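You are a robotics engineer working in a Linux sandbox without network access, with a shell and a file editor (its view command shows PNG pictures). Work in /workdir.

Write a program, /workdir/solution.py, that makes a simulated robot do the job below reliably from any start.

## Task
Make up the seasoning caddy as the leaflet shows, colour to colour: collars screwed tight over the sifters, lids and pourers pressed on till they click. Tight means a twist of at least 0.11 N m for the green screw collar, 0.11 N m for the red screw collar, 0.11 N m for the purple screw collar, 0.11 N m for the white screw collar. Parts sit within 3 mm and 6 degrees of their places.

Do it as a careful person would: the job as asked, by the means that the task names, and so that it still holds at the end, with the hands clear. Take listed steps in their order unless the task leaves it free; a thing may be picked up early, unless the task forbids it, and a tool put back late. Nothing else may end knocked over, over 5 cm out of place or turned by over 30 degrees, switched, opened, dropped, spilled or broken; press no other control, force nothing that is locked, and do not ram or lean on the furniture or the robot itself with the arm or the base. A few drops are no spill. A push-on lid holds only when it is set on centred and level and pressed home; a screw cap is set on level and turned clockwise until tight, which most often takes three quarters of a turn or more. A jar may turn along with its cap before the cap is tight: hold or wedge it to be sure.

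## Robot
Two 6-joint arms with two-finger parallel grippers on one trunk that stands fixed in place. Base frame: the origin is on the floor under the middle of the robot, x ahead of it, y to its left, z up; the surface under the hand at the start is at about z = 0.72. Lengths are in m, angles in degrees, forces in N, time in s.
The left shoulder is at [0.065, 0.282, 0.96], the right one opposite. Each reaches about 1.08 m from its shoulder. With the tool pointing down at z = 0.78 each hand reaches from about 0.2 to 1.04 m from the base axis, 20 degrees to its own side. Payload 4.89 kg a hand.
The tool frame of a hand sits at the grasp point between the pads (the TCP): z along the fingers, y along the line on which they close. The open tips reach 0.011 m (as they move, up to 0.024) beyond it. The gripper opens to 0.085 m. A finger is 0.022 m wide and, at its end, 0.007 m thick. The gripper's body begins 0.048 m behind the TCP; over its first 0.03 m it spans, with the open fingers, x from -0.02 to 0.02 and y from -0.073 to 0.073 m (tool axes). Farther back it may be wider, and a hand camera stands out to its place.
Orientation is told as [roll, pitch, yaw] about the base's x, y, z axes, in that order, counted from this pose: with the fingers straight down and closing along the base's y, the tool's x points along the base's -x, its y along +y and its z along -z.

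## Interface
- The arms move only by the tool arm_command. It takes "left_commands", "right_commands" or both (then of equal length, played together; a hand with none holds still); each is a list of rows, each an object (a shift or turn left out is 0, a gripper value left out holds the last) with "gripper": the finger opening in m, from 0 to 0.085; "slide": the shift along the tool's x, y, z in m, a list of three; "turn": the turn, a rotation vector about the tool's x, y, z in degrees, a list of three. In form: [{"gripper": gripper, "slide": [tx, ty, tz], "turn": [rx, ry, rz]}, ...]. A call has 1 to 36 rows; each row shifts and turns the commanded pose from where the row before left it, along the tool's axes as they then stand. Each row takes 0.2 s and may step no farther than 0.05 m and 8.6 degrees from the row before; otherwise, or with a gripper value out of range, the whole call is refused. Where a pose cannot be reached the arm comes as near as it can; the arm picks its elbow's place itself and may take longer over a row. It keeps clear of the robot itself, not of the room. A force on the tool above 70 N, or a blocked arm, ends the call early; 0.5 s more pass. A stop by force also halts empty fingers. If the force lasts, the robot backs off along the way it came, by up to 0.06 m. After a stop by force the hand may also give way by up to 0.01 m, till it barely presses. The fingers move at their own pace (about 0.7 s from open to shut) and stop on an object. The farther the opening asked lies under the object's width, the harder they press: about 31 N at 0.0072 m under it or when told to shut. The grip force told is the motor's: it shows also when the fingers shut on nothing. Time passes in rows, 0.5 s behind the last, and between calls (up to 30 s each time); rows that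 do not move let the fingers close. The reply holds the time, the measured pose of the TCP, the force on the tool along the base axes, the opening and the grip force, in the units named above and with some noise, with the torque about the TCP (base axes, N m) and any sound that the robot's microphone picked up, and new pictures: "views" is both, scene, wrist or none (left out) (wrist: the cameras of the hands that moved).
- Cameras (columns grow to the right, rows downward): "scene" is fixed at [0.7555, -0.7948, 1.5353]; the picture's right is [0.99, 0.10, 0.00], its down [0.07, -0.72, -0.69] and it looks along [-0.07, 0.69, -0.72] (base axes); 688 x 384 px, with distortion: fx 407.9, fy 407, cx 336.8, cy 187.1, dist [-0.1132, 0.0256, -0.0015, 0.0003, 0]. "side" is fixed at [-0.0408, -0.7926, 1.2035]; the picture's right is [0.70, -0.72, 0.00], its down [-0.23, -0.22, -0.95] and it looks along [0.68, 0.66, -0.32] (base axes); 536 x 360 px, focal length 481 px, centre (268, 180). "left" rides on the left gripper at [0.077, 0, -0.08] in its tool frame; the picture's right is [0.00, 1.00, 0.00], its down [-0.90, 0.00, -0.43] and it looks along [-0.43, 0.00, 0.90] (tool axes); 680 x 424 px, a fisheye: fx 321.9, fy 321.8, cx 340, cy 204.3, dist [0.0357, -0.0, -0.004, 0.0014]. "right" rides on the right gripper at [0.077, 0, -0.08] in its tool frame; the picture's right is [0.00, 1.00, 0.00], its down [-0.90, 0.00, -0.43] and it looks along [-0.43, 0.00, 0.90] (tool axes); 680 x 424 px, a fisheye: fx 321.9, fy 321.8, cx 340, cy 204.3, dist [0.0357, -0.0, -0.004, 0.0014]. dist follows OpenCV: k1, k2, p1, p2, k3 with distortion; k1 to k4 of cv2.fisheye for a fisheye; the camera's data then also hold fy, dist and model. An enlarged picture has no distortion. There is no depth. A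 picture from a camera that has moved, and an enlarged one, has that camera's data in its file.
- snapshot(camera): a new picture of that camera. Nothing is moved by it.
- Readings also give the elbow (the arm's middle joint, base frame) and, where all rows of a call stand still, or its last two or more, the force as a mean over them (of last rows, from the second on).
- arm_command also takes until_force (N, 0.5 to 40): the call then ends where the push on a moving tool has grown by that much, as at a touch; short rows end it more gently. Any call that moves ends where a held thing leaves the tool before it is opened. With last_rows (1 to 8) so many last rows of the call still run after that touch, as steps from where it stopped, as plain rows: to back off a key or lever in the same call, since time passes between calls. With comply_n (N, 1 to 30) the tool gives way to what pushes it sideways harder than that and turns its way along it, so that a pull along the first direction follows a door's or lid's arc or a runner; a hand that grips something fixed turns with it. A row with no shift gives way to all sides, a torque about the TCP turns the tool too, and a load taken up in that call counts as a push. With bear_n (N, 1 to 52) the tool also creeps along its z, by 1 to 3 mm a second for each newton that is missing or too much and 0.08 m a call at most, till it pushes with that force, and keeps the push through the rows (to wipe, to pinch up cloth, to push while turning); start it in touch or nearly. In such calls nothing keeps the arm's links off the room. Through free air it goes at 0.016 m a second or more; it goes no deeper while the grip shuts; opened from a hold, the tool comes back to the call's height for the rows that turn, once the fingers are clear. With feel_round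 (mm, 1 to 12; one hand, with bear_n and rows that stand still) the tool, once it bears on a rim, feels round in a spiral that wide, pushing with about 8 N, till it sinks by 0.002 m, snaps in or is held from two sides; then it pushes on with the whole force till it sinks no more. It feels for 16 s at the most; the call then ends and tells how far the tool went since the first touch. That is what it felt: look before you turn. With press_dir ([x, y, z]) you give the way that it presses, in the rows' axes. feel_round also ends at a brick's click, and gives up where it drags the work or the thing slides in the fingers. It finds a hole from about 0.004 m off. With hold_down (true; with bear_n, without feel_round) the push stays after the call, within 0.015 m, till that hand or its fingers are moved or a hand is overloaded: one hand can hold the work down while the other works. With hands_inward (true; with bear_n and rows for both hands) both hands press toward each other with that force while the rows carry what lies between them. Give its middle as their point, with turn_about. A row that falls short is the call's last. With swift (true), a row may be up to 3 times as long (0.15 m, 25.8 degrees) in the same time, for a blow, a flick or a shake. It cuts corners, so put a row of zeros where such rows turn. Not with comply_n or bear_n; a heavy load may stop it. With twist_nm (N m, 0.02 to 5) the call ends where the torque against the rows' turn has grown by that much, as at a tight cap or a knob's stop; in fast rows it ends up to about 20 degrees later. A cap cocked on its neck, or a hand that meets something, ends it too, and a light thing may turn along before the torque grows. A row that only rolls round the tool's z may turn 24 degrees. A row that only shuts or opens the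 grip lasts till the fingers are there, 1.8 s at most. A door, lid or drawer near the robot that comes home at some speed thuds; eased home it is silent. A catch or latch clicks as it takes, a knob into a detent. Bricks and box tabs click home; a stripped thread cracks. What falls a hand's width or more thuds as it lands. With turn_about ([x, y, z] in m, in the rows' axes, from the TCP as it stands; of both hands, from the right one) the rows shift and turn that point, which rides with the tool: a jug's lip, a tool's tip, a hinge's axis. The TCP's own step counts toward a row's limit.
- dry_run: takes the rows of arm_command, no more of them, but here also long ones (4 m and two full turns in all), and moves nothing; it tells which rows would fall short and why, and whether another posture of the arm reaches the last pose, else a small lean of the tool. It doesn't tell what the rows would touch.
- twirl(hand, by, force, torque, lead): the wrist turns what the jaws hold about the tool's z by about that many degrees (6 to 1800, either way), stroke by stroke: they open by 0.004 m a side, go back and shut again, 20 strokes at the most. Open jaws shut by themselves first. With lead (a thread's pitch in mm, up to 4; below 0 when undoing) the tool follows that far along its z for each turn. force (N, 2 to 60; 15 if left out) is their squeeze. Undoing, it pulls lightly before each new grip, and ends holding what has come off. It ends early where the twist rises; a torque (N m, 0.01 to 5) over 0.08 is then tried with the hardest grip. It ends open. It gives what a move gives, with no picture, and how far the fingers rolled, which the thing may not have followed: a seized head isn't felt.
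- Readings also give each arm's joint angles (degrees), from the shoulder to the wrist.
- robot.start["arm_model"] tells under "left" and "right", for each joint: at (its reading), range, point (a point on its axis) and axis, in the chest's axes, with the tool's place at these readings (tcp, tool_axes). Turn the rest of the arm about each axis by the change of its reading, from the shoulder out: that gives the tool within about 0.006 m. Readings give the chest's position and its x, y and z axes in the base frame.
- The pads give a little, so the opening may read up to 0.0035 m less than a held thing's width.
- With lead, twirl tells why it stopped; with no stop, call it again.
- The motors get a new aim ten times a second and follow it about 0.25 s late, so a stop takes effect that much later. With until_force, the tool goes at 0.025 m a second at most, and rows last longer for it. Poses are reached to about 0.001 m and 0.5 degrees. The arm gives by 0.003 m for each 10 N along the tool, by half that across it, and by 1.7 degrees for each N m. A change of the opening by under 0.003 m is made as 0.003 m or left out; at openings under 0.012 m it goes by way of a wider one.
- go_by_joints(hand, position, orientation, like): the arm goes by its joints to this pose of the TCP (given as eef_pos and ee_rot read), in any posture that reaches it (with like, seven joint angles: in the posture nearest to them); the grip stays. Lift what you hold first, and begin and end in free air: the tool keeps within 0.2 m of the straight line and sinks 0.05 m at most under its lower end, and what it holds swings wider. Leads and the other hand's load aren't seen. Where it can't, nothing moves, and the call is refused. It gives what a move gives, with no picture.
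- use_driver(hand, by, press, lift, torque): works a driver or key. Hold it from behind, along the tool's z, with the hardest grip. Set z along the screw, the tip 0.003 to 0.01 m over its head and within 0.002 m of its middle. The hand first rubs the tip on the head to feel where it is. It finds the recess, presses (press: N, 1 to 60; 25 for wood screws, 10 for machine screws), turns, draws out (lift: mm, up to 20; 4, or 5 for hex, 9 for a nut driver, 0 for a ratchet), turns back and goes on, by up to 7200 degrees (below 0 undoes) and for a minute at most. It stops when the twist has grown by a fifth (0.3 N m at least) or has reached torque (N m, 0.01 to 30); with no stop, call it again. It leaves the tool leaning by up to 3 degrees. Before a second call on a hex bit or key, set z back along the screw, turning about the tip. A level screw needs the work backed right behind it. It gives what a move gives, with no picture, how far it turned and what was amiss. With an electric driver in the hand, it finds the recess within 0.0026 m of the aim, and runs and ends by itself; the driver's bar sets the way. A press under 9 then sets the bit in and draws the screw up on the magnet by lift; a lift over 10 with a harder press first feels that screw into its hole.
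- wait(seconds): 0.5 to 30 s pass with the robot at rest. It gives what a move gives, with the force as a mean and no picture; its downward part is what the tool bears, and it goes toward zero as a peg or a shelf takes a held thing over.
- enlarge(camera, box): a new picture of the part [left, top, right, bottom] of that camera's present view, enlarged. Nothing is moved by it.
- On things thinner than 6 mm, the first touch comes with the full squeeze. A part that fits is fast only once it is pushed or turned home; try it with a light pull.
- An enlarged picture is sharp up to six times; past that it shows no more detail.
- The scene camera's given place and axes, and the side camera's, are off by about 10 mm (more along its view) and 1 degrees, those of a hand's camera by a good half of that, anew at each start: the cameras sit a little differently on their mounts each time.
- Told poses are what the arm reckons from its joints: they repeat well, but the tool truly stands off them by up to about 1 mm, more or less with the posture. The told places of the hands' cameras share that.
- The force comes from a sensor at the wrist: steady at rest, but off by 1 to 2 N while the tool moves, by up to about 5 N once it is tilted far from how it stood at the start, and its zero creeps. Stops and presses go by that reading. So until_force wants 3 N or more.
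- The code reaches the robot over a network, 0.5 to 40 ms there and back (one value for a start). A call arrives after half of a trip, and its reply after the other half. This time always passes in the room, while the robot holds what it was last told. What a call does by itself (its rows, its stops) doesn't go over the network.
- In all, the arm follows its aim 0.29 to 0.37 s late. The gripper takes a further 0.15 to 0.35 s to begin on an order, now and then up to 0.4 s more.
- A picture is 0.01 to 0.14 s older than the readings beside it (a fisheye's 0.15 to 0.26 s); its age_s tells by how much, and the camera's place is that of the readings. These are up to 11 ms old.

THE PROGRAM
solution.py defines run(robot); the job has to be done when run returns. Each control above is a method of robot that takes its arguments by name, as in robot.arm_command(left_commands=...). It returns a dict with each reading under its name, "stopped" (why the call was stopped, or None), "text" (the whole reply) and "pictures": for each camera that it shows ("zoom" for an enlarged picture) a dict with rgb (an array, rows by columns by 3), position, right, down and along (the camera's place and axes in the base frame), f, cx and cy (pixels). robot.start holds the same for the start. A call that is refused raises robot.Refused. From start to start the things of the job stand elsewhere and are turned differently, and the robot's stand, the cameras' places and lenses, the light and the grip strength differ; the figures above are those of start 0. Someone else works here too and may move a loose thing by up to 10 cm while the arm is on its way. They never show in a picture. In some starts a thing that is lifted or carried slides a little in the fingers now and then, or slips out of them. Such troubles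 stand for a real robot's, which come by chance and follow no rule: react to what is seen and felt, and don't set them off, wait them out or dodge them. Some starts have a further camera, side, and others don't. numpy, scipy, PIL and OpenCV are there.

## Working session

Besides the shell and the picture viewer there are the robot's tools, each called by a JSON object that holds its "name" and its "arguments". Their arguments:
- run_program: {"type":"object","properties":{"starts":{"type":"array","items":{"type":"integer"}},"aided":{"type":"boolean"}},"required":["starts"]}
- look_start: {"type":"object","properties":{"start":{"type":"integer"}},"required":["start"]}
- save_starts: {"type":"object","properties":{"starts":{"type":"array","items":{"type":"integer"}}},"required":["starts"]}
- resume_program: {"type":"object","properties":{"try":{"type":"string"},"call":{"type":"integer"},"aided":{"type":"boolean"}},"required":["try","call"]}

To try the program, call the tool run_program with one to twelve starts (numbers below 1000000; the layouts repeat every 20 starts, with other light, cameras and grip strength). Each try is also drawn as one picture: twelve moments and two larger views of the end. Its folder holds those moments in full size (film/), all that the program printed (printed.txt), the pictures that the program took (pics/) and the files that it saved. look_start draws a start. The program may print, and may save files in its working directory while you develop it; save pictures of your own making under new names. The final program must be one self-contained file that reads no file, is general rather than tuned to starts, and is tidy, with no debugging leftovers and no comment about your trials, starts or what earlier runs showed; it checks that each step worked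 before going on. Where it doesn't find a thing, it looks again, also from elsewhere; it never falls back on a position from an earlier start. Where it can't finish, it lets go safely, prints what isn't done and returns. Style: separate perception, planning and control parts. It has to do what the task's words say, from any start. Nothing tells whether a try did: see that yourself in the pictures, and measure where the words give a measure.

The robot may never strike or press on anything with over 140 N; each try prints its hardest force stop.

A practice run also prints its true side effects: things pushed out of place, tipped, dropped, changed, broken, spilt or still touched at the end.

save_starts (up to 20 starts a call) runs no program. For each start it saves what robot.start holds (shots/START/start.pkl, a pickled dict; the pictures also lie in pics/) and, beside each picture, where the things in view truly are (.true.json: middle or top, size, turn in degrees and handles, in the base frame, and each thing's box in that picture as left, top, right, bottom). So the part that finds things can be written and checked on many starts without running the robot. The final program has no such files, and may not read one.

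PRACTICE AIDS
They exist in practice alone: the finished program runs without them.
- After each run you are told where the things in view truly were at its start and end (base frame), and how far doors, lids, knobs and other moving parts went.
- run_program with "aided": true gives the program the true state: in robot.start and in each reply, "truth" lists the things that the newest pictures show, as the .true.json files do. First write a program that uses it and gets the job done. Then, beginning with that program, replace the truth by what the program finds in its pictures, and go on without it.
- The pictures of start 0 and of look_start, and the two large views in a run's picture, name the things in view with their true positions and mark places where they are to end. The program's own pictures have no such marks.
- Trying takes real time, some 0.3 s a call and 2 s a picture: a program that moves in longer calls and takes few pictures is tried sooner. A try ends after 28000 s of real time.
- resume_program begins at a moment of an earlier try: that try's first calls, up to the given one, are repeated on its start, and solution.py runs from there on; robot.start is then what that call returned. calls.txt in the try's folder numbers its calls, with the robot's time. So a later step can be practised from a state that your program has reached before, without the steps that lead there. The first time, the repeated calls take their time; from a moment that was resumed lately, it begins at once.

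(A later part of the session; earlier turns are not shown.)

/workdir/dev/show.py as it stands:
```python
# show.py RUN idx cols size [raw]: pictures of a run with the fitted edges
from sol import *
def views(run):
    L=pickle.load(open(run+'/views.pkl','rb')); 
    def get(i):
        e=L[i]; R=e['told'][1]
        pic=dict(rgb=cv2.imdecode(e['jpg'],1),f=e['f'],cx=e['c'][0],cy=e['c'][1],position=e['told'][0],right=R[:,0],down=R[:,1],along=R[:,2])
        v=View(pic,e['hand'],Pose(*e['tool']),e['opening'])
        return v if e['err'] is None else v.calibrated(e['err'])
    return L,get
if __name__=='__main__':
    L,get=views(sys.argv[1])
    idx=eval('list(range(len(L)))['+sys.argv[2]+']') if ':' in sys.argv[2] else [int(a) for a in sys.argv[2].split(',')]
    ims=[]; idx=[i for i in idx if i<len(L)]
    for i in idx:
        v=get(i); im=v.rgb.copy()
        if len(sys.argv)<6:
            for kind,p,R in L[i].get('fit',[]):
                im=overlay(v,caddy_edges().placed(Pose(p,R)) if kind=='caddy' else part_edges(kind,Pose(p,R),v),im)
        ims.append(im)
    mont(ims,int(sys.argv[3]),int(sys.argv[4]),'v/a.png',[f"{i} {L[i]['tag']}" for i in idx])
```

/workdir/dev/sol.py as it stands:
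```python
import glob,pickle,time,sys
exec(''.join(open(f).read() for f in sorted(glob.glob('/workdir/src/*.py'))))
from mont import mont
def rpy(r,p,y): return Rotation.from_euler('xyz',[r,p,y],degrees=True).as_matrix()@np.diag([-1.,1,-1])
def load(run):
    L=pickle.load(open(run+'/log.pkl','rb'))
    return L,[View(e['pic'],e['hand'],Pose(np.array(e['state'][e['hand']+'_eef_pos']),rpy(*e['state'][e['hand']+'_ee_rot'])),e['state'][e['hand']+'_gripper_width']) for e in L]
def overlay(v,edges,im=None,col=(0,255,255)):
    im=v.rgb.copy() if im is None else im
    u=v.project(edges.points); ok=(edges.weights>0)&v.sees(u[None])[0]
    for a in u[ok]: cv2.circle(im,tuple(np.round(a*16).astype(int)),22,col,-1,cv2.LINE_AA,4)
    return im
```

{"name": "run_program", "arguments": {"starts": [0,1,2,3,5,8,9,10,12,13]}}

```text
start 0: the program ran to its end; ended at 835 s after 487 calls; force stops 0; side effects: none; picture: runs/040_start0/film.png
truly, at the start (base frame, m): oak caddy middle [0.615, -0.1, 0.739], turned -90.0 degrees; oregano jar middle [0.474, -0.22, 0.763], turned 74.0 degrees; steel sifter middle [0.673, 0.199, 0.725], turned -31.0 degrees; chilli jar middle [0.753, -0.336, 0.763], turned -19.0 degrees; steel sifter middle [0.442, -0.01, 0.725], turned -55.0 degrees; garlic jar middle [0.773, -0.208, 0.763], turned -98.0 degrees; steel sifter middle [0.853, 0.234, 0.725], turned 13.0 degrees; parmesan jar middle [0.769, -0.082, 0.763], turned -13.0 degrees; steel sifter middle [0.7, 0.275, 0.725], turned -127.0 degrees; oil cruet middle [0.651, -0.412, 0.783], turned 179.0 degrees; vinegar cruet middle [0.879, -0.443, 0.783], turned -153.0 degrees; green screw collar middle [0.686, 0.127, 0.731], turned 156.0 degrees; green shaker lid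 middle [0.481, 0.203, 0.725], turned -156.0 degrees; red screw collar middle [0.512, 0.094, 0.731], turned 78.0 degrees; red shaker lid middle [0.863, 0.153, 0.725], turned 10.0 degrees; purple screw collar middle [0.597, 0.083, 0.731], turned 55.0 degrees
truly, at the end (base frame, m): oak caddy middle [0.615, -0.1, 0.739], turned -90.0 degrees; oregano jar middle [0.474, -0.22, 0.763], turned 74.0 degrees; steel sifter middle [0.548, 0.163, 0.725], turned -31.0 degrees; chilli jar middle [0.753, -0.336, 0.763], turned -19.0 degrees; steel sifter middle [0.442, -0.01, 0.725], turned -55.0 degrees; garlic jar middle [0.773, -0.208, 0.763], turned -98.0 degrees; steel sifter middle [0.853, 0.234, 0.725], turned 13.0 degrees; parmesan jar middle [0.769, -0.082, 0.763], turned -13.0 degrees; steel sifter middle [0.7, 0.275, 0.725], turned -127.0 degrees; oil cruet middle [0.651, -0.412, 0.783], turned 179.0 degrees; vinegar cruet middle [0.879, -0.443, 0.783], turned -153.0 degrees; green screw collar middle [0.686, 0.127, 0.731], turned 156.0 degrees; green shaker lid middle [0.481, 0.203, 0.725], turned -156.0 degrees; red screw collar middle [0.512, 0.094, 0.731], turned 78.0 degrees; red shaker lid middle [0.467, -0.412, 0.725], turned -90.0 degrees; purple screw collar middle [0.597, 0.083, 0.731], turned 55.0 degrees
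['pourer_leaflet ok/2', 'pourer_caddy ok/1', 'lid_leaflet ok/0']

start 1: the program ran to its end; ended at 536 s after 318 calls; force stops 0; side effects: none; picture: runs/040_start1/film.png
truly, at the start (base frame, m): oak caddy middle [0.665, -0.1, 0.739], turned -90.0 degrees; oregano jar middle [0.509, -0.171, 0.763], turned -132.0 degrees; steel sifter middle [0.729, 0.093, 0.725], turned -150.0 degrees; chilli jar middle [0.631, -0.427, 0.763], turned 154.0 degrees; steel sifter middle [0.791, 0.102, 0.725], turned -91.0 degrees; garlic jar middle [0.742, -0.393, 0.763], turned 24.0 degrees; steel sifter middle [0.4, 0.161, 0.725], turned 86.0 degrees; parmesan jar middle [0.487, -0.046, 0.763], turned 34.0 degrees; steel sifter middle [0.803, 0.039, 0.725], turned 78.0 degrees; oil cruet middle [0.438, -0.296, 0.783], turned -63.0 degrees; vinegar cruet middle [0.818, -0.302, 0.783], turned -52.0 degrees; green screw collar middle [0.737, 0.219, 0.731], turned 100.0 degrees; green shaker lid middle [0.639, 0.196, 0.725], turned -162.0 degrees; red screw collar middle [0.544, 0.112, 0.731], turned -89.0 degrees; red shaker lid middle [0.474, 0.042, 0.725], turned -47.0 degrees; purple screw collar middle [0.826, -0.158, 0.731], turned 92.0 degrees
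truly, at the end (base frame, m): oak caddy middle [0.665, -0.1, 0.739], turned -90.0 degrees; oregano jar middle [0.509, -0.171, 0.763], turned -132.0 degrees; steel sifter middle [0.729, 0.093, 0.725], turned -150.0 degrees; chilli jar middle [0.631, -0.427, 0.763], turned 154.0 degrees; steel sifter middle [0.628, 0.116, 0.725], turned -91.0 degrees; garlic jar middle [0.742, -0.393, 0.763], turned 24.0 degrees; steel sifter middle [0.4, 0.161, 0.725], turned 86.0 degrees; parmesan jar middle [0.487, -0.046, 0.763], turned 34.0 degrees; steel sifter middle [0.803, 0.039, 0.725], turned 78.0 degrees; oil cruet middle [0.438, -0.296, 0.783], turned -63.0 degrees; vinegar cruet middle [0.818, -0.302, 0.783], turned -52.0 degrees; green screw collar middle [0.737, 0.219, 0.731], turned 100.0 degrees; green shaker lid middle [0.639, 0.196, 0.725], turned -162.0 degrees; red screw collar middle [0.544, 0.112, 0.731], turned -89.0 degrees; red shaker lid middle [0.473, 0.043, 0.725], turned -47.0 degrees; purple screw collar middle [0.826, -0.158, 0.731], turned 92.0 degrees
['pourer_caddy ok/1']

start 2: the program ran to its end; ended at 831 s after 511 calls; force stops 0; side effects: none; picture: runs/040_start2/film.png
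truly, at the start (base frame, m): oak caddy middle [0.615, -0.2, 0.739], turned -90.0 degrees; oregano jar middle [0.452, -0.121, 0.763], turned 14.0 degrees; steel sifter middle [0.76, -0.218, 0.725], turned 86.0 degrees; chilli jar middle [0.443, -0.213, 0.763], turned -85.0 degrees; steel sifter middle [0.761, -0.088, 0.725], turned 91.0 degrees; garlic jar middle [0.627, -0.436, 0.763], turned 13.0 degrees; steel sifter middle [0.362, 0.083, 0.725], turned -121.0 degrees; parmesan jar middle [0.456, -0.457, 0.763], turned -126.0 degrees; steel sifter middle [0.621, -0.023, 0.725], turned 99.0 degrees; oil cruet middle [0.722, -0.517, 0.783], turned 164.0 degrees; vinegar cruet middle [0.75, -0.399, 0.783], turned -72.0 degrees; green screw collar middle [0.85, 0.087, 0.731], turned -2.0 degrees; green shaker lid middle [0.763, 0.066, 0.725], turned 138.0 degrees; red screw collar middle [0.449, 0.034, 0.731], turned -100.0 degrees; red shaker lid middle [0.687, 0.14, 0.725], turned 125.0 degrees; purple screw collar middle [0.715, -0.019, 0.731], turned 56.0 degrees
truly, at the end (base frame, m): oak caddy middle [0.615, -0.2, 0.739], turned -90.0 degrees; oregano jar middle [0.452, -0.121, 0.763], turned 14.0 degrees; steel sifter middle [0.765, -0.217, 0.725], turned -80.0 degrees; chilli jar middle [0.443, -0.213, 0.763], turned -85.0 degrees; steel sifter middle [0.758, -0.085, 0.725], turned 89.0 degrees; garlic jar middle [0.627, -0.436, 0.763], turned 13.0 degrees; steel sifter middle [0.362, 0.083, 0.725], turned -121.0 degrees; parmesan jar middle [0.456, -0.457, 0.763], turned -126.0 degrees; steel sifter middle [0.621, -0.023, 0.725], turned 99.0 degrees; oil cruet middle [0.722, -0.517, 0.783], turned 164.0 degrees; vinegar cruet middle [0.435, -0.332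, 0.783], turned -12.0 degrees; green screw collar middle [0.85, 0.087, 0.731], turned -2.0 degrees; green shaker lid middle [0.763, 0.066, 0.725], turned 138.0 degrees; red screw collar middle [0.449, 0.034, 0.731], turned -100.0 degrees; red shaker lid middle [0.547, -0.411, 0.725], turned 20.0 degrees; purple screw collar middle [0.715, -0.019, 0.731], turned 56.0 degrees
Traceback (most recent call last):
  File "solution.py", line 2716, in run
    overturn(cell)
    ~~~~~~~~^^^^^^
  File "solution.py", line 2692, in overturn
    t = [t for t in scene.loose if taken_by_plug(t)][0]
        ~~~~~~~~~~~~~~~~~~~~~~~~~~~~~~~~~~~~~~~~~~~~^^^
IndexError: list index out of range
['pourer_leaflet ok/2', 'pourer_caddy ok/0', 'lid_leaflet ok/0', 'plug15 ok', 'plug0 ok', 'plug-15 FAILED']

start 3: the program ran to its end; ended at 756 s after 466 calls; force stops 0; side effects: none; picture: runs/040_start3/film.png
truly, at the start (base frame, m): oak caddy middle [0.615, -0.1, 0.739], turned -90.0 degrees; oregano jar middle [0.391, -0.239, 0.763], turned -134.0 degrees; steel sifter middle [0.454, -0.115, 0.725], turned -76.0 degrees; chilli jar middle [0.658, -0.285, 0.763], turned 29.0 degrees; steel sifter middle [0.333, 0.099, 0.725], turned 69.0 degrees; garlic jar middle [0.519, -0.28, 0.763], turned -143.0 degrees; steel sifter middle [0.722, 0.18, 0.725], turned 97.0 degrees; parmesan jar middle [0.551, -0.431, 0.763], turned 78.0 degrees; steel sifter middle [0.81, 0.179, 0.725], turned 96.0 degrees; oil cruet middle [0.688, -0.431, 0.783], turned 134.0 degrees; vinegar cruet middle [0.738, -0.32, 0.783], turned -71.0 degrees; green screw collar middle [0.402, 0.211, 0.731], turned 35.0 degrees; green shaker lid middle [0.584, 0.16, 0.725], turned -155.0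 degrees; red screw collar middle [0.502, 0.261, 0.731], turned 90.0 degrees; red shaker lid middle [0.744, 0.102, 0.725], turned 29.0 degrees; purple screw collar middle [0.775, 0.026, 0.731], turned 162.0 degrees
truly, at the end (base frame, m): oak caddy middle [0.615, -0.1, 0.739], turned -90.0 degrees; oregano jar middle [0.391, -0.239, 0.763], turned -134.0 degrees; steel sifter middle [0.454, -0.115, 0.725], turned -76.0 degrees; chilli jar middle [0.658, -0.285, 0.763], turned 29.0 degrees; steel sifter middle [0.628, -0.365, 0.725], turned 89.0 degrees; garlic jar middle [0.519, -0.28, 0.763], turned -143.0 degrees; steel sifter middle [0.722, 0.18, 0.725], turned 97.0 degrees; parmesan jar middle [0.551, -0.431, 0.763], turned 78.0 degrees; steel sifter middle [0.81, 0.179, 0.725], turned 96.0 degrees; oil cruet middle [0.688, -0.431, 0.783], turned 134.0 degrees; vinegar cruet middle [0.738, -0.32, 0.783], turned -71.0 degrees; green screw collar middle [0.402, 0.211, 0.731], turned 35.0 degrees; green shaker lid middle [0.584, 0.16, 0.725], turned -155.0 degrees; red screw collar middle [0.502, 0.261, 0.731], turned 90.0 degrees; red shaker lid middle [0.404, 0.068, 0.725], turned 52.0 degrees; purple screw collar middle [0.775, 0.026, 0.731], turned 162.0 degrees
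['pourer_leaflet ok/1', 'pourer_caddy ok/2', 'lid_leaflet ok/0']

start 5: the program ran to its end; ended at 798 s after 460 calls; force stops 0; side effects: none; picture: runs/040_start5/film.png
truly, at the start (base frame, m): oak caddy middle [0.679, -0.126, 0.739], turned -85.0 degrees; oregano jar middle [0.483, -0.177, 0.763], turned 13.0 degrees; steel sifter middle [0.746, 0.102, 0.725], turned 55.0 degrees; chilli jar middle [0.513, -0.331, 0.763], turned -80.0 degrees; steel sifter middle [0.612, 0.254, 0.725], turned -139.0 degrees; garlic jar middle [0.825, -0.166, 0.763], turned -102.0 degrees; steel sifter middle [0.929, 0.207, 0.725], turned -110.0 degrees; parmesan jar middle [0.527, -0.09, 0.763], turned 60.0 degrees; steel sifter middle [0.86, 0.216, 0.725], turned 108.0 degrees; oil cruet middle [0.632, -0.347, 0.783], turned 51.0 degrees; vinegar cruet middle [0.81, -0.351, 0.783], turned -156.0 degrees; green screw collar middle [0.779, 0.236, 0.731], turned -51.0 degrees; green shaker lid middle [0.676, 0.293, 0.725], turned 90.0 degrees; red screw collar middle [0.515, 0.133, 0.731], turned -69.0 degrees; red shaker lid middle [0.678, 0.082, 0.725], turned -76.0 degrees; purple screw collar middle [0.822, 0.028, 0.731], turned 2.0 degrees
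truly, at the end (base frame, m): oak caddy middle [0.679, -0.126, 0.739], turned -85.0 degrees; oregano jar middle [0.483, -0.177, 0.763], turned 13.0 degrees; steel sifter middle [0.746, 0.102, 0.725], turned 55.0 degrees; chilli jar middle [0.513, -0.331, 0.763], turned -80.0 degrees; steel sifter middle [0.515, 0.228, 0.725], turned -99.0 degrees; garlic jar middle [0.825, -0.166, 0.763], turned -102.0 degrees; steel sifter middle [0.929, 0.207, 0.725], turned -110.0 degrees; parmesan jar middle [0.527, -0.09, 0.763], turned 60.0 degrees; steel sifter middle [0.86, 0.216, 0.725], turned 108.0 degrees; oil cruet middle [0.632, -0.347, 0.783], turned 51.0 degrees; vinegar cruet middle [0.81, -0.351, 0.783], turned -156.0 degrees; green screw collar middle [0.779, 0.236, 0.731], turned -51.0 degrees; green shaker lid middle [0.676, 0.293, 0.725], turned 90.0 degrees; red screw collar middle [0.515, 0.133, 0.731], turned -69.0 degrees; red shaker lid middle [0.678, 0.081, 0.725], turned -53.0 degrees; purple screw collar middle [0.822, 0.028, 0.731], turned 2.0 degrees
['pourer_leaflet ok/2', 'pourer_caddy ok/1', 'lid_leaflet ok/0']

start 8: the program ran to its end; ended at 1430 s after 930 calls; force stops 0; side effects: none; picture: runs/040_start8/film.png
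truly, at the start (base frame, m): oak caddy middle [0.565, -0.05, 0.739], turned -90.0 degrees; oregano jar middle [0.397, -0.042, 0.763], turned -158.0 degrees; steel sifter middle [0.277, 0.071, 0.725], turned 159.0 degrees; chilli jar middle [0.718, -0.329, 0.763], turned -144.0 degrees; steel sifter middle [0.795, 0.232, 0.725], turned -105.0 degrees; garlic jar middle [0.384, -0.136, 0.763], turned -31.0 degrees; steel sifter middle [0.692, 0.283, 0.725], turned -148.0 degrees; parmesan jar middle [0.483, -0.301, 0.763], turned -98.0 degrees; steel sifter middle [0.576, 0.211, 0.725], turned 5.0 degrees; oil cruet middle [0.656, -0.247, 0.783], turned 34.0 degrees; vinegar cruet middle [0.561, -0.329, 0.783], turned 41.0 degrees; green screw collar middle [0.343, 0.296, 0.731], turned 54.0 degrees; green shaker lid middle [0.717, 0.067, 0.725], turned -53.0 degrees; red screw collar middle [0.594, 0.283, 0.731], turned -164.0 degrees; red shaker lid middle [0.404, 0.066, 0.725], turned 26.0 degrees; purple screw collar middle [0.727, 0.136, 0.731], turned 90.0 degrees
truly, at the end (base frame, m): oak caddy middle [0.565, -0.05, 0.739], turned -90.0 degrees; oregano jar middle [0.523, 0.032, 0.773], turned 180.0 degrees; steel sifter middle [0.384, -0.136, 0.725], turned 152.0 degrees; chilli jar middle [0.524, -0.132, 0.773], turned -180.0 degrees; steel sifter middle [0.524, -0.132, 0.813], turned -17.0 degrees; garlic jar middle [0.606, 0.032, 0.773], turned -90.0 degrees; steel sifter middle [0.606, 0.032, 0.813], turned -171.0 degrees; parmesan jar middle [0.606, -0.132, 0.773], turned 180.0 degrees; steel sifter middle [0.606, -0.132, 0.813], turned -9.0 degrees; oil cruet middle [0.656, -0.247, 0.783], turned 34.0 degrees; vinegar cruet middle [0.561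, -0.329, 0.783], turned 41.0 degrees; green screw collar middle [0.343, 0.296, 0.731], turned 54.0 degrees; green shaker lid middle [0.717, 0.067, 0.725], turned -53.0 degrees; red screw collar middle [0.594, 0.283, 0.731], turned -164.0 degrees; red shaker lid middle [0.404, 0.066, 0.725], turned 27.0 degrees; purple screw collar middle [0.727, 0.136, 0.731], turned 90.0 degrees
['plain ok/0', 'mouth54 ok/1', 'mouth111 ok/1', 'mouth-52 ok/1']

start 9: the program ran to its end; ended at 831 s after 504 calls; force stops 0; side effects: none; picture: runs/040_start9/film.png
truly, at the start (base frame, m): oak caddy middle [0.526, -0.056, 0.739], turned -87.0 degrees; oregano jar middle [0.316, -0.047, 0.763], turned -4.0 degrees; steel sifter middle [0.558, 0.219, 0.725], turned -120.0 degrees; chilli jar middle [0.334, -0.37, 0.763], turned 70.0 degrees; steel sifter middle [0.778, 0.281, 0.725], turned -120.0 degrees; garlic jar middle [0.482, -0.322, 0.763], turned 173.0 degrees; steel sifter middle [0.481, 0.306, 0.725], turned -77.0 degrees; parmesan jar middle [0.538, -0.248, 0.763], turned -2.0 degrees; steel sifter middle [0.693, 0.247, 0.725], turned -170.0 degrees; oil cruet middle [0.556, -0.367, 0.783], turned 99.0 degrees; vinegar cruet middle [0.618, -0.264, 0.783], turned -123.0 degrees; green screw collar middle [0.437, 0.222, 0.731], turned 113.0 degrees; green shaker lid middle [0.33, 0.179, 0.725], turned 102.0 degrees; red screw collar middle [0.521, 0.141, 0.731], turned -135.0 degrees; red shaker lid middle [0.639, 0.152, 0.725], turned 158.0 degrees; purple screw collar middle [0.676, -0.007, 0.731], turned -156.0 degrees
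truly, at the end (base frame, m): oak caddy middle [0.526, -0.056, 0.739], turned -87.0 degrees; oregano jar middle [0.316, -0.047, 0.763], turned -4.0 degrees; steel sifter middle [0.617, -0.264, 0.725], turned -156.0 degrees; chilli jar middle [0.334, -0.37, 0.763], turned 70.0 degrees; steel sifter middle [0.778, 0.281, 0.725], turned -120.0 degrees; garlic jar middle [0.482, -0.322, 0.763], turned 173.0 degrees; steel sifter middle [0.481, 0.306, 0.725], turned -77.0 degrees; parmesan jar middle [0.538, -0.248, 0.763], turned -2.0 degrees; steel sifter middle [0.693, 0.247, 0.725], turned -170.0 degrees; oil cruet middle [0.556, -0.367, 0.783], turned 99.0 degrees; vinegar cruet middle [0.672, -0.141, 0.783], turned -63.0 degrees; green screw collar middle [0.437, 0.222, 0.731], turned 113.0 degrees; green shaker lid middle [0.33, 0.179, 0.725], turned 102.0 degrees; red screw collar middle [0.521, 0.141, 0.731], turned -135.0 degrees; red shaker lid middle [0.388, -0.252, 0.725], turned 133.0 degrees; purple screw collar middle [0.676, -0.007, 0.731], turned -156.0 degrees
['pourer_leaflet ok/2', 'harness the brown pourer is not where it was', 'lid_leaflet ok/0', 'plug-15 FAILED', 'overturned ok/0']

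start 10: the program ran to its end; ended at 712 s after 445 calls; force stops 0; side effects: none; picture: runs/040_start10/film.png
truly, at the start (base frame, m): oak caddy middle [0.515, -0.1, 0.739], turned -90.0 degrees; oregano jar middle [0.448, -0.381, 0.763], turned -43.0 degrees; steel sifter middle [0.596, 0.233, 0.725], turned 94.0 degrees; chilli jar middle [0.48, -0.294, 0.763], turned -11.0 degrees; steel sifter middle [0.246, 0.164, 0.725], turned 158.0 degrees; garlic jar middle [0.652, -0.333, 0.763], turned 110.0 degrees; steel sifter middle [0.335, 0.151, 0.725], turned -65.0 degrees; parmesan jar middle [0.266, -0.222, 0.763], turned 1.0 degrees; steel sifter middle [0.666, 0.198, 0.725], turned 179.0 degrees; oil cruet middle [0.636, -0.416, 0.783], turned 167.0 degrees; vinegar cruet middle [0.668, -0.048, 0.783], turned -127.0 degrees; green screw collar middle [0.681, 0.121, 0.731], turned 85.0 degrees; green shaker lid middle [0.575, 0.126, 0.725], turned 117.0 degrees; red screw collar middle [0.47, 0.253, 0.731], turned 0.0 degrees; red shaker lid middle [0.37, -0.048, 0.725], turned -48.0 degrees; purple screw collar middle [0.752, 0.218, 0.731], turned 16.0 degrees
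truly, at the end (base frame, m): oak caddy middle [0.515, -0.1, 0.739], turned -90.0 degrees; oregano jar middle [0.448, -0.381, 0.763], turned -43.0 degrees; steel sifter middle [0.596, 0.233, 0.725], turned 94.0 degrees; chilli jar middle [0.48, -0.294, 0.763], turned -11.0 degrees; steel sifter middle [0.368, -0.049, 0.725], turned 118.0 degrees; garlic jar middle [0.389, 0.099, 0.763], turned 90.0 degrees; steel sifter middle [0.335, 0.151, 0.725], turned -65.0 degrees; parmesan jar middle [0.266, -0.222, 0.763], turned 1.0 degrees; steel sifter middle [0.666, 0.198, 0.725], turned 179.0 degrees; oil cruet middle [0.636, -0.416, 0.783], turned 167.0 degrees; vinegar cruet middle [0.668, -0.048, 0.783], turned -127.0 degrees; green screw collar middle [0.681, 0.121, 0.731], turned 85.0 degrees; green shaker lid middle [0.575, 0.126, 0.725], turned 117.0 degrees; red screw collar middle [0.47, 0.253, 0.731], turned 0.0 degrees; red shaker lid middle [0.308, -0.012, 0.725], turned -24.0 degrees; purple screw collar middle [0.752, 0.218, 0.731], turned 16.0 degrees
['pourer_leaflet ok/4', 'lid_leaflet ok/0']

start 12: the program ran to its end; ended at 879 s after 565 calls; force stops 0; side effects: none; picture: runs/040_start12/film.png
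truly, at the start (base frame, m): oak caddy middle [0.615, -0.15, 0.739], turned -90.0 degrees; oregano jar middle [0.761, -0.306, 0.763], turned 135.0 degrees; steel sifter middle [0.755, -0.032, 0.725], turned -167.0 degrees; chilli jar middle [0.369, -0.308, 0.763], turned 57.0 degrees; steel sifter middle [0.634, 0.129, 0.725], turned 65.0 degrees; garlic jar middle [0.721, -0.439, 0.763], turned 141.0 degrees; steel sifter middle [0.519, 0.187, 0.725], turned -42.0 degrees; parmesan jar middle [0.483, -0.452, 0.763], turned -106.0 degrees; steel sifter middle [0.818, 0.111, 0.725], turned 16.0 degrees; oil cruet middle [0.822, -0.447, 0.783], turned -179.0 degrees; vinegar cruet middle [0.646, -0.343, 0.783], turned 45.0 degrees; green screw collar middle [0.741, 0.135, 0.731], turned -119.0 degrees; green shaker lid middle [0.642, 0.207, 0.725], turned -44.0 degrees; red screw collar middle [0.388, 0.115, 0.731], turned -101.0 degrees; red shaker lid middle [0.533, 0.078, 0.725], turned 90.0 degrees; purple screw collar middle [0.341, -0.02, 0.731], turned 58.0 degrees
truly, at the end (base frame, m): oak caddy middle [0.615, -0.15, 0.739], turned -90.0 degrees; oregano jar middle [0.761, -0.306, 0.763], turned 135.0 degrees; steel sifter middle [0.755, -0.032, 0.725], turned -164.0 degrees; chilli jar middle [0.369, -0.308, 0.763], turned 57.0 degrees; steel sifter middle [0.634, 0.129, 0.725], turned 65.0 degrees; garlic jar middle [0.721, -0.439, 0.763], turned 141.0 degrees; steel sifter middle [0.519, 0.187, 0.725], turned -42.0 degrees; parmesan jar middle [0.483, -0.452, 0.763], turned -106.0 degrees; steel sifter middle [0.452, -0.092, 0.725], turned 124.0 degrees; oil cruet middle [0.822, -0.447, 0.783], turned -179.0 degrees; vinegar cruet middle [0.646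, -0.343, 0.783], turned 45.0 degrees; green screw collar middle [0.741, 0.135, 0.731], turned -119.0 degrees; green shaker lid middle [0.642, 0.207, 0.725], turned -44.0 degrees; red screw collar middle [0.388, 0.115, 0.731], turned -101.0 degrees; red shaker lid middle [0.483, -0.348, 0.725], turned 74.0 degrees; purple screw collar middle [0.341, -0.02, 0.731], turned 58.0 degrees
['pourer_leaflet ok/1', 'lid_leaflet ok/0', 'plug15 ok', 'plug0 ok', 'plug-15 FAILED', 'plug30 ok', 'overturned ok/0']

start 13: the program ran to its end; ended at 855 s after 511 calls; force stops 0; side effects: none; picture: runs/040_start13/film.png
truly, at the start (base frame, m): oak caddy middle [0.665, -0.15, 0.739], turned -90.0 degrees; oregano jar middle [0.552, -0.352, 0.763], turned -164.0 degrees; steel sifter middle [0.7, 0.021, 0.725], turned 169.0 degrees; chilli jar middle [0.801, -0.295, 0.763], turned 77.0 degrees; steel sifter middle [0.439, -0.054, 0.725], turned 121.0 degrees; garlic jar middle [0.527, -0.44, 0.763], turned -157.0 degrees; steel sifter middle [0.802, 0.061, 0.725], turned -107.0 degrees; parmesan jar middle [0.527, -0.141, 0.763], turned 60.0 degrees; steel sifter middle [0.894, 0.105, 0.725], turned 28.0 degrees; oil cruet middle [0.941, -0.42, 0.783], turned 71.0 degrees; vinegar cruet middle [0.657, -0.359, 0.783], turned -132.0 degrees; green screw collar middle [0.74, 0.197, 0.731], turned 100.0 degrees; green shaker lid middle [0.827, 0.131, 0.725], turned 15.0 degrees; red screw collar middle [0.54, 0.175, 0.731], turned -64.0 degrees; red shaker lid middle [0.799, -0.013, 0.725], turned -104.0 degrees; purple screw collar middle [0.917, 0.188, 0.731], turned -28.0 degrees
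truly, at the end (base frame, m): oak caddy middle [0.665, -0.15, 0.739], turned -90.0 degrees; oregano jar middle [0.552, -0.352, 0.763], turned -164.0 degrees; steel sifter middle [0.799, -0.012, 0.725], turned 107.0 degrees; chilli jar middle [0.801, -0.295, 0.763], turned 77.0 degrees; steel sifter middle [0.604, 0.044, 0.725], turned -180.0 degrees; garlic jar middle [0.527, -0.44, 0.763], turned -157.0 degrees; steel sifter middle [0.802, 0.061, 0.725], turned -107.0 degrees; parmesan jar middle [0.527, -0.141, 0.763], turned 60.0 degrees; steel sifter middle [0.894, 0.105, 0.725], turned 28.0 degrees; oil cruet middle [0.941, -0.42, 0.783], turned 71.0 degrees; vinegar cruet middle [0.657, -0.359, 0.783], turned -132.0 degrees; green screw collar middle [0.74, 0.197, 0.731], turned 100.0 degrees; green shaker lid middle [0.827, 0.131, 0.725], turned 15.0 degrees; red screw collar middle [0.54, 0.175, 0.731], turned -64.0 degrees; red shaker lid middle [0.772, -0.396, 0.725], turned -103.0 degrees; purple screw collar middle [0.917, 0.188, 0.731], turned -28.0 degrees
['pourer_leaflet ok/1', 'pourer_caddy ok/0', 'lid_leaflet ok/0']
```

```bash
cd /workdir; for s in 10 0; do echo "== $s"; awk '/CORNERED/{f=1} f{print} /GOT/{f=0}' runs/040_start$s/trace.txt | grep -vE "^  loose|pic .* (caddy|top|hand)" | cut -c1-200 | head -48; done; for s in 2 9 12; do echo "== $s"; grep -A7 "take .* sifter.*'lean', -15" runs/040_start$s/trace.txt | cut -c1-220 | head -9; done
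```

```text
== 10
CORNERED yellow pourer leaflet 3.7 [31.6, 8.7, 14.0] [33.0, 0.1, 0.0]
# 215.7 make_room yellow pourer
SAID the yellow pourer is not where it was
# 215.7 recover the yellow pourer is not where it was pourer yellow
# 215.7 look_round yellow pourer
# 228.4 make_room yellow pourer
# 228.4 drag right yellow pourer ([690.7, -225.3, 772.5], 15, 'lean', 0) [-6.0, 10.4, 0.0]
 pic 35 table yellow pourer [694.7, -234.5, 734.0] d [2.1, 0.8] 2.9 q 0.45
    243.7 arm_command {'until_force': 4} [692.6, -224.2, 772.8] F [-0.4, 0.3, 1.6] T [-0.02, -0.04, 0.01] w 0.0139 ['stopped in row 13 (right hand): UF']
 pic 36 table yellow pourer [689.4, -223.4, 734.0] d [0.7, 0.7] 2.8 q 0.21
SAID the yellow pourer is not where it was
# 248.1 recover the yellow pourer is not where it was pourer yellow
# 248.1 look_round yellow pourer
    251.6 arm_command {} [791.2, -203.2, 989.9] F [-0.5, 0.1, -0.2] T [-0.02, -0.07, -0.01] w 0.0139 ['heard: thud']
# 259.4 make_room yellow pourer
SAID the yellow pourer is not where it was
# 259.4 recover the yellow pourer is not where it was pourer yellow
# 259.4 look_round yellow pourer
# 272.6 make_room yellow pourer
# 272.6 drag right yellow pourer ([624.5, -206.5, 772.5], 0, 'lean', 0) [15.6, -9.0, 0.0]
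 pic 43 table yellow pourer [628.4, -215.6, 734.0] d [0.3, 0.5] -0.2 q 0.72
    288.4 arm_command {'until_force': 4} [626.1, -206.0, 772.0] F [-0.4, -0.2, 0.9] T [0.01, -0.05, 0.01] w 0.0139 ['stopped in row 13 (right hand): UF']
 pic 44 table yellow pourer [635.7, -216.2, 734.0] d [-8.3, 8.4] -2.6 q 0.67
# 293.4 make_room yellow pourer
# 293.4 drag right yellow pourer ([632.6, -206.5, 772.5], -15, 'lean', 0) [6.0, -10.4, 0.0]
 pic 45 table yellow pourer [632.7, -217.5, 734.0] d [-3.0, -1.2] -0.6 q 0.89
    306.0 arm_command {'until_force': 4} [630.7, -207.7, 772.2] F [-0.4, -0.2, 0.9] T [0.03, -0.04, 0.0] w 0.0139 ['stopped in row 13 (right hand): UF']
 pic 46 table yellow pourer [633.7, -220.4, 734.0] d [-5.0, 7.4] -0.7 q 0.83
# 310.6 make_room yellow pourer
# 310.6 drag right yellow pourer ([630.8, -210.6, 772.5], -15, 'lean', 0) [6.0, -10.4, 0.0]
 pic 47 table yellow pourer [633.8, -220.6, 734.0] d [0.1, -0.2] -0.5 q 0.84
    323.8 arm_command {'until_force': 4} [631.6, -211.3, 772.1] F [-0.3, -0.2, 1.1] T [0.01, -0.03, 0.0] w 0.0139 ['stopped in row 13 (right hand): UF']
 pic 48 table yellow pourer [634.6, -221.8, 734.0] d [-5.1, 9.3] 3.0 q 0.6
# 328.3 make_room yellow pourer
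# 328.3 drag right yellow pourer ([631.3, -212.1, 772.5], -15, 'lean', 0) [6.0, -10.4, 0.0]
 pic 49 table yellow pourer [634.3, -222.2, 734.0] d [-0.4, -0.4] -3.5 q 0.86
    340.8 arm_command {'until_force': 4} [631.4, -212.2, 772.2] F [-0.2, -0.1, 1.3] T [0.0, -0.01, -0.01] w 0.0139 ['stopped in row 13 (right hand): UF']
 pic 50 table yellow pourer [640.7, -234.3, 734.0] d [0.4, -1.7] 2.2 q 0.44
# 345.4 take right yellow pourer ([636.8, -221.9, 751.3], -72, 'lean', 0)
 pic 51 table yellow pourer [640.7, -233.8, 734.0] d [0.0, 0.5] -0.7 q 0.4
SAID the yellow pourer is not where it was
# 355.9 recover the yellow pourer is not where it was pourer yellow
# 355.9 look_round yellow pourer
# 372.0 make_room yellow pourer
# 372.0 drag right yellow pourer ([630.3, -208.3, 772.5], 15, 'lean', 0) [6.0, -10.4, 0.0]
 pic 55 table yellow pourer [635.5, -217.2, 734.0] d [3.4, 1.1] 6.7 q 0.48
    387.4 arm_command {'until_force': 4} [633.2, -207.4, 773.0] F [-0.3, 0.3, 0.8] T [-0.02, -0.03, -0.01] w 0.0139 ['stopped in row 13 (right hand): UF']
 pic 56 table yellow pourer [634.0, -222.9, 734.0] d [-7.5, 4.7] -1.8 q 0.75
== 0
CORNERED yellow pourer leaflet 22.6 [12.1, -1.6, 14.0] [33.0, -0.0, 0.0]
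# 229.2 make_room yellow pourer
SAID the yellow pourer is not where it was
# 229.2 recover the yellow pourer is not where it was pourer yellow
# 229.2 look_round yellow pourer
# 240.7 make_room yellow pourer
# 240.7 drag left yellow pourer ([789.9, 67.6, 772.5], -30, 'lean', 0) [-6.0, 10.4, 0.0]
 pic 38 table yellow pourer [789.8, 57.6, 734.0] d [0.1, 0.2] 0.1 q 0.86
    257.2 arm_command {'until_force': 4} [790.5, 67.4, 771.6] F [-0.7, -0.3, 1.6] T [0.05, -0.07, 0.01] w 0.0136 ['stopped in row 14 (left hand): UF']
 pic 39 table yellow pourer [784.9, 56.6, 734.0] d [1.0, -11.4] -0.9 q 0.9
# 261.6 take left yellow pourer ([785.3, 69.6, 751.3], -92, 'lean', 0)
 pic 40 table yellow pourer [784.9, 57.2, 734.0] d [0.0, 0.6] -0.0 q 0.9
 pic 41 table yellow pourer [784.8, 57.2, 734.0] d [-0.1, 0.1] -0.0 q 0.85
# 278.9 put_down left 0.0
    289.8 arm_command {'until_force': 4} [545.7, 165.9, 751.0] F [-0.2, -0.8, 1.0] T [0.09, -0.06, 0.01] w 0.028 ['stopped in row 11 (left hand): UF']
# 292.8 take left yellow pourer ([533.9, 172.7, 749.4], -32, 'lean', -35)
 pic 44 table yellow pourer [556.7, 158.6, 734.0] d [0.2, -0.1] -0.2 q 0.83
 pic 45 table yellow pourer [556.7, 158.8, 734.0] d [-0.1, 0.1] 0.1 q 0.91
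# 309.6 put_down left 1.5707963267948966
    326.8 arm_command {'until_force': 4} [558.0, 175.5, 745.2] F [-2.1, 0.7, 3.2] T [0.2, -0.49, 0.31] w 0.028 ['stopped in row 11 (left hand): UF']
# 337.6 take right yellow pourer ([548.6, 164.6, 747.9], 48, 'lean', 0)
 pic 48 table yellow pourer [548.8, 165.1, 720.0] d [0.2, 0.5] 0.0 q 0.03
SAID the yellow pourer is not where it was
# 351.0 recover the yellow pourer is not where it was pourer yellow
# 351.0 look_round yellow pourer
# 384.4 take right yellow pourer ([615.6, 151.1, 747.9], 105, 'lean', 0)
 pic 52 table yellow pourer [616.2, 151.8, 720.0] d [0.6, 0.6] 0.0 q 0.83
 pic 53 table yellow pourer [616.1, 151.4, 720.0] d [-0.1, -0.4] 0.0 q 0.91
GOT pourer_leaflet 2 176.2
CORNERED brown pourer caddy 12.7 [-3.2, 22.3, 14.0] [0.0, 33.0, -0.0]
# 490.0 make_room brown pourer
SAID the brown pourer is not where it was
# 490.0 recover the brown pourer is not where it was pourer brown
# 490.0 look_round brown pourer
# 504.9 take right brown pourer ([635.2, -264.3, 751.3], 5, 'lean', 0)
 pic 63 table brown pourer [622.2, -265.6, 734.0] d [-0.1, -0.2] -0.8 q 0.87
 pic 64 table brown pourer [622.7, -265.7, 734.0] d [0.6, -0.1] -0.7 q 0.82
# 523.8 put_down right 0.0
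    546.3 arm_command {'until_force': 4} [530.5, -409.5, 750.6] F [1.2, -0.4, 0.0] T [0.02, 0.1, 0.04] w 0.028 ['stopped in row 11 (right hand): UF']
# 549.9 take right brown pourer ([522.9, -398.1, 749.4], -57, 'lean', -35)
 pic 67 table brown pourer [537.0, -420.6, 734.0] d [-0.6, -0.2] -0.3 q 0.79
 pic 68 table brown pourer [538.1, -421.7, 734.0] d [1.1, -1.1] 0.6 q 0.87
# 574.8 put_down right 1.5707963267948966
    604.5 arm_command {'until_force': 4} [538.3, -398.9, 745.2] F [1.2, 0.0, 5.5] T [0.48, -0.12, -0.09] w 0.028 ['stopped in row 11 (right hand): UF']
# 607.9 take right brown pourer ([531.6, -412.1, 747.9], 4, 'lean', 0)
 pic 71 table brown pourer [531.7, -412.3, 720.0] d [0.1, -0.2] 0.0 q 0.85
 pic 72 table brown pourer [531.7, -412.6, 720.0] d [-0.0, -0.3] 0.0 q 0.87
GOT pourer_caddy 1 138.60000000000002
== 2
# 800.7 take right sifter ([757.7, -218.8, 750.1], 10, 'lean', -15)
 pic 92 table sifter [760.2, -218.4, 731.0] d [-0.1, 0.0] 0.0 q 0.89
 pic 93 table sifter [759.9, -218.5, 731.0] d [-0.2, -0.2] 0.0 q 0.87
    817.1 arm_command {} [757.3, -218.7, 754.7] F [-0.9, -1.0, 3.6] T [0.06, 0.0, -0.03] w 0.0163 ['stopped in row 2 (right hand): the held thing left the tool']
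SAID the sifter is not where it was
# 818.4 recover the sifter is not where it was sifter green
# 818.4 look_round sifter
  loose 20 ['white lid 0.765 -0.218 1.10', 'sifter 0.759 -0.086 1.73', 'red lid 0.548 -0.412 1.28', 'brown pourer 0.548 -0.476 1.13', 'yellow pourer 0.404 -0.044 1.12', 'brown cruet 0.436 -0.332 1.20', 'green collar 0.85
== 9
# 631.6 take right sifter ([649.0, -224.0, 750.1], -135, 'lean', -15)
 pic 75 table sifter [647.2, -225.5, 731.0] d [0.0, 0.4] 0.0 q 0.86
 pic 76 table sifter [647.2, -225.8, 731.0] d [0.1, -0.4] 0.0 q 0.81
    655.2 arm_command {} [648.4, -224.7, 766.7] F [0.8, 0.4, -0.9] T [-0.05, 0.11, 0.02] w 0.0199 ['stopped in row 2 (right hand): the held thing left the tool']
SAID the right arm was stopped: stopped in row 2 (right hand): the held thing left the tool; the commanded pose is now the measured one
# 655.2 recover the right arm was stopped: stopped in row 2 (right hand): the held thing left the tool; the commanded pose is now the measured one sifter green
# 656.7 look_round sifter
  loose 20 ['brown cruet 0.618 -0.264 1.08', 'sifter(o) 0.641 -0.221 1.20', 'white jar 0.538 -0.248 1.32', 'purple collar 0.676 -0.007 1.27', 'red lid 0.388 -0.252 1.45', 'yellow pourer 0.356 -0.156 1.01', 'brown pourer(
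== 12
# 733.2 take right sifter ([450.1, -93.2, 750.1], 35, 'lean', -15)
 pic 89 table sifter [452.4, -92.0, 731.0] d [0.2, -0.3] 0.0 q 0.87
 pic 90 table sifter [452.3, -91.9, 731.0] d [-0.1, 0.2] 0.0 q 0.87
    750.4 arm_command {} [450.2, -93.7, 769.5] F [0.0, 1.0, 0.5] T [-0.15, 0.04, -0.04] w 0.018 ['stopped in row 3 (right hand): the held thing left the tool']
SAID the right arm was stopped: stopped in row 3 (right hand): the held thing left the tool; the commanded pose is now the measured one
# 750.4 recover the right arm was stopped: stopped in row 3 (right hand): the held thing left the tool; the commanded pose is now the measured one sifter green
# 752.0 look_round sifter
  loose 20 ['sifter(o) 0.454 -0.092 1.43', 'purple collar 0.341 -0.020 1.46', 'purple lid 0.466 0.005 1.53', 'green collar 0.741 0.134 1.14', 'white collar 0.639 0.054 1.39', 'sifter 0.634 0.128 1.51', 'sifter 0.755 -0.0
```

```bash
cd /workdir; awk '/FALL/{f=1} f{print} /GOT/{f=0}' runs/040_start8/trace.txt | grep -vE "^  loose|pic .* (caddy|top)" | cut -c1-200 | head -70; grep -h CORNERED runs/040_start*/trace.txt
```

```text
FALL [54.0, -0.0, 103.0] 117
LIES [(0, [54.9, 0.3, 43.5])]
# 774.7 make_room sifter
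SAID the sifter is not where it was
# 774.7 recover the sifter is not where it was sifter green
# 774.7 look_round sifter
# 801.3 survey_again (0.03, 0.08) sifter
# 901.7 make_room sifter
# 901.7 drag right sifter ([565.1, -86.8, 793.5], 90, 'lean', 0) [0.0, 18.0, 0.0]
 pic 140 table sifter [565.2, -104.8, 758.0] d [0.1, 0.0] 0.0 q 1.0
    935.7 arm_command {'until_force': 4} [565.4, -87.0, 792.9] F [-0.1, 0.5, 1.0] T [-0.08, 0.02, 0.01] w 0.0141 ['stopped in row 13 (right hand): UF']
 pic 141 table sifter [566.1, -87.1, 758.0] d [1.0, -0.3] 0.0 q 1.0
# 940.5 take right sifter ([566.1, -87.1, 787.4], 90, 'lean', 0)
 pic 142 table sifter [565.7, -86.8, 758.0] d [-0.4, 0.2] 0.0 q 0.99
 pic 143 table sifter [565.8, -86.8, 758.0] d [0.1, 0.1] 0.0 q 0.99
 pic 144 hand sifter [-0.0, 0.0, 29.4] d [-0.0, 0.0, 0.0] [0.0, 0.0, 0.0] q 0.94 w 0.0369
GOT mouth54 1 180.19999999999993
FALL [111.0, -0.0, 103.0] 145
LIES [(0, [110.8, -0.3, 43.5])]
# 975.2 make_room sifter
SAID the sifter is not where it was
# 975.2 recover the sifter is not where it was sifter green
# 975.2 look_round sifter
# 1000.3 survey_again (0.03, 0.08) sifter
# 1096.0 make_room sifter
# 1096.0 drag right sifter ([564.7, -178.4, 793.5], 90, 'lean', 0) [-0.0, -18.0, 0.0]
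 pic 168 table sifter [565.2, -160.4, 758.0] d [0.5, 0.0] 0.0 q 0.99
    1130.2 arm_command {'until_force': 4} [565.5, -178.5, 793.0] F [-0.1, 1.1, 1.0] T [-0.12, -0.01, 0.0] w 0.0141 ['stopped in row 13 (right hand): UF']
 pic 169 table sifter [565.0, -176.1, 758.0] d [-0.2, 2.3] 0.0 q 0.99
# 1134.9 take right sifter ([565.0, -176.1, 787.4], 90, 'lean', 0)
 pic 170 table sifter [564.9, -176.2, 758.0] d [-0.1, -0.1] 0.0 q 0.99
 pic 171 table sifter [564.8, -176.1, 758.0] d [-0.0, 0.1] 0.0 q 0.99
 pic 172 hand sifter [-1.0, 0.2, 30.1] d [-1.1, 0.2, 1.2] [-0.1, -0.8, -0.0] q 0.94 w 0.0372
GOT mouth111 1 173.29999999999995
FALL [-52.0, -0.0, 103.0] 173
LIES [(0, [-51.5, -1.3, 43.5])]
# 1172.1 make_room sifter
SAID the sifter is not where it was
# 1172.1 recover the sifter is not where it was sifter green
# 1172.1 look_round sifter
# 1199.7 survey_again (0.03, 0.08) sifter
# 1297.0 make_room sifter
# 1324.4 drag left sifter ([564.1, -16.5, 793.5], -90, 'lean', 0) [-0.0, -12.0, 0.0]
 pic 196 table sifter [565.6, 1.5, 758.0] d [1.5, 0.1] 0.0 q 0.97
    1339.5 arm_command {'until_force': 4} [565.7, -16.4, 792.8] F [0.6, -0.3, 1.3] T [0.05, 0.07, 0.01] w 0.0144 ['stopped in row 13 (left hand): UF']
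 pic 197 table sifter [566.0, -9.7, 758.0] d [0.4, 0.7] 0.0 q 0.97
# 1353.7 take right sifter ([566.0, -12.2, 789.0], -90, 'lean', 15)
 pic 198 table sifter [565.1, -9.8, 758.0] d [-1.0, -0.0] 0.0 q 0.99
 pic 199 table sifter [564.8, -10.0, 758.0] d [-0.3, -0.2] 0.0 q 0.99
 pic 200 hand sifter [-5.6, 0.3, 30.6] d [0.2, 0.3, 0.0] [0.0, 0.0, 0.0] q 0.97 w 0.0369
# 1371.6 put_down right 0.0
 pic 201 hand sifter [-5.1, 0.1, 29.8] d [0.5, -0.2, -0.7] [-0.2, 0.3, -0.0] q 0.97 w 0.0369
    1392.8 arm_command {'until_force': 4} [385.7, -133.2, 751.1] F [0.1, -0.1, 0.9] T [0.03, -0.02, 0.0] w 0.0369 ['stopped in row 10 (right hand): UF']
# 1395.5 take right sifter ([384.0, -135.1, 749.4], 35, 'lean', 0)
 pic 202 table sifter [384.1, -134.9, 720.0] d [0.1, 0.2] 0.0 q 0.99
 pic 203 table sifter [383.9, -135.0, 720.0] d [-0.2, -0.1] 0.0 q 0.99
 pic 204 hand sifter [-0.3, 0.0, 29.4] d [-0.2, 0.0, 0.0] [0.0, 0.0, 0.0] q 0.94 w 0.0376
GOT mouth-52 1 240.4000000000001
CORNERED yellow pourer leaflet 22.6 [12.1, -1.6, 14.0] [33.0, -0.0, 0.0]
CORNERED brown pourer caddy 12.7 [-3.2, 22.3, 14.0] [0.0, 33.0, -0.0]
CORNERED red lid leaflet 17.7 [7.4, 0.5, 5.5] [25.5, -0.0, 0.0]
CORNERED brown pourer caddy 5.5 [-2.0, 29.3, 14.0] [0.0, 33.0, -0.0]
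CORNERED yellow pourer leaflet 3.7 [31.6, 8.7, 14.0] [33.0, 0.1, 0.0]
CORNERED red lid leaflet 21.0 [4.1, 1.3, 5.5] [25.5, 0.1, 0.0]
CORNERED yellow pourer leaflet 20.6 [13.1, -2.6, 14.0] [33.0, 0.0, 0.0]
CORNERED red lid leaflet 20.9 [4.2, 0.4, 5.5] [25.5, 0.0, 0.0]
CORNERED yellow pourer leaflet 7.6 [27.2, 0.0, 14.0] [33.0, 0.0, 0.0]
CORNERED brown pourer caddy 23.2 [0.5, 0.3, 14.0] [-33.0, -0.1, -0.0]
CORNERED red lid leaflet 19.9 [5.5, 1.0, 5.5] [25.5, 0.0, 0.0]
CORNERED yellow pourer leaflet 0.3 [36.0, -8.2, 14.0] [33.0, -0.4, 0.0]
CORNERED brown pourer caddy 3.1 [1.2, 32.4, 10.2] [0.0, 33.0, -0.0]
CORNERED red lid leaflet 19.4 [6.0, -0.2, 5.5] [25.5, -0.3, 0.0]
CORNERED yellow pourer leaflet 13.8 [20.4, 0.5, 14.0] [33.0, -0.0, 0.0]
CORNERED brown pourer caddy 9.4 [-24.9, 7.1, 14.0] [-33.0, -0.1, -0.0]
CORNERED red lid leaflet 23.5 [1.6, -0.0, 5.5] [25.5, -0.0, 0.0]
CORNERED yellow pourer leaflet 1.8 [35.1, 4.3, 14.0] [33.0, -0.0, 0.0]
CORNERED brown pourer caddy 3.9 [-31.6, -2.4, 10.2] [-32.9, -3.0, -0.0]
CORNERED red lid leaflet 3.7 [21.3, 2.0, 5.5] [25.5, -0.0, 0.0]
CORNERED yellow pourer leaflet 1.8 [35.0, 2.8, 14.0] [33.0, 0.2, 0.0]
CORNERED red lid leaflet 22.8 [2.6, 1.5, 5.5] [25.5, 0.1, 0.0]
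```

```bash
cd /workdir; export PYTHONPATH=$PYTHONPATH:dev; python3 dev/show.py runs/040_start10 35,36,37,50,51 5 340; grep -c thud runs/040_start*/trace.txt; grep -h -B3 thud runs/040_start*/trace.txt | grep -vE "^  loose" | cut -c1-140 | head -50
```

```text
runs/040_start0/trace.txt:0
runs/040_start1/trace.txt:0
runs/040_start10/trace.txt:1
runs/040_start12/trace.txt:0
runs/040_start13/trace.txt:0
runs/040_start2/trace.txt:0
runs/040_start3/trace.txt:0
runs/040_start5/trace.txt:0
runs/040_start8/trace.txt:0
runs/040_start9/trace.txt:0
SAID the yellow pourer is not where it was
# 248.1 recover the yellow pourer is not where it was pourer yellow
# 248.1 look_round yellow pourer
    251.6 arm_command {} [791.2, -203.2, 989.9] F [-0.5, 0.1, -0.2] T [-0.02, -0.07, -0.01] w 0.0139 ['heard: thud']
```

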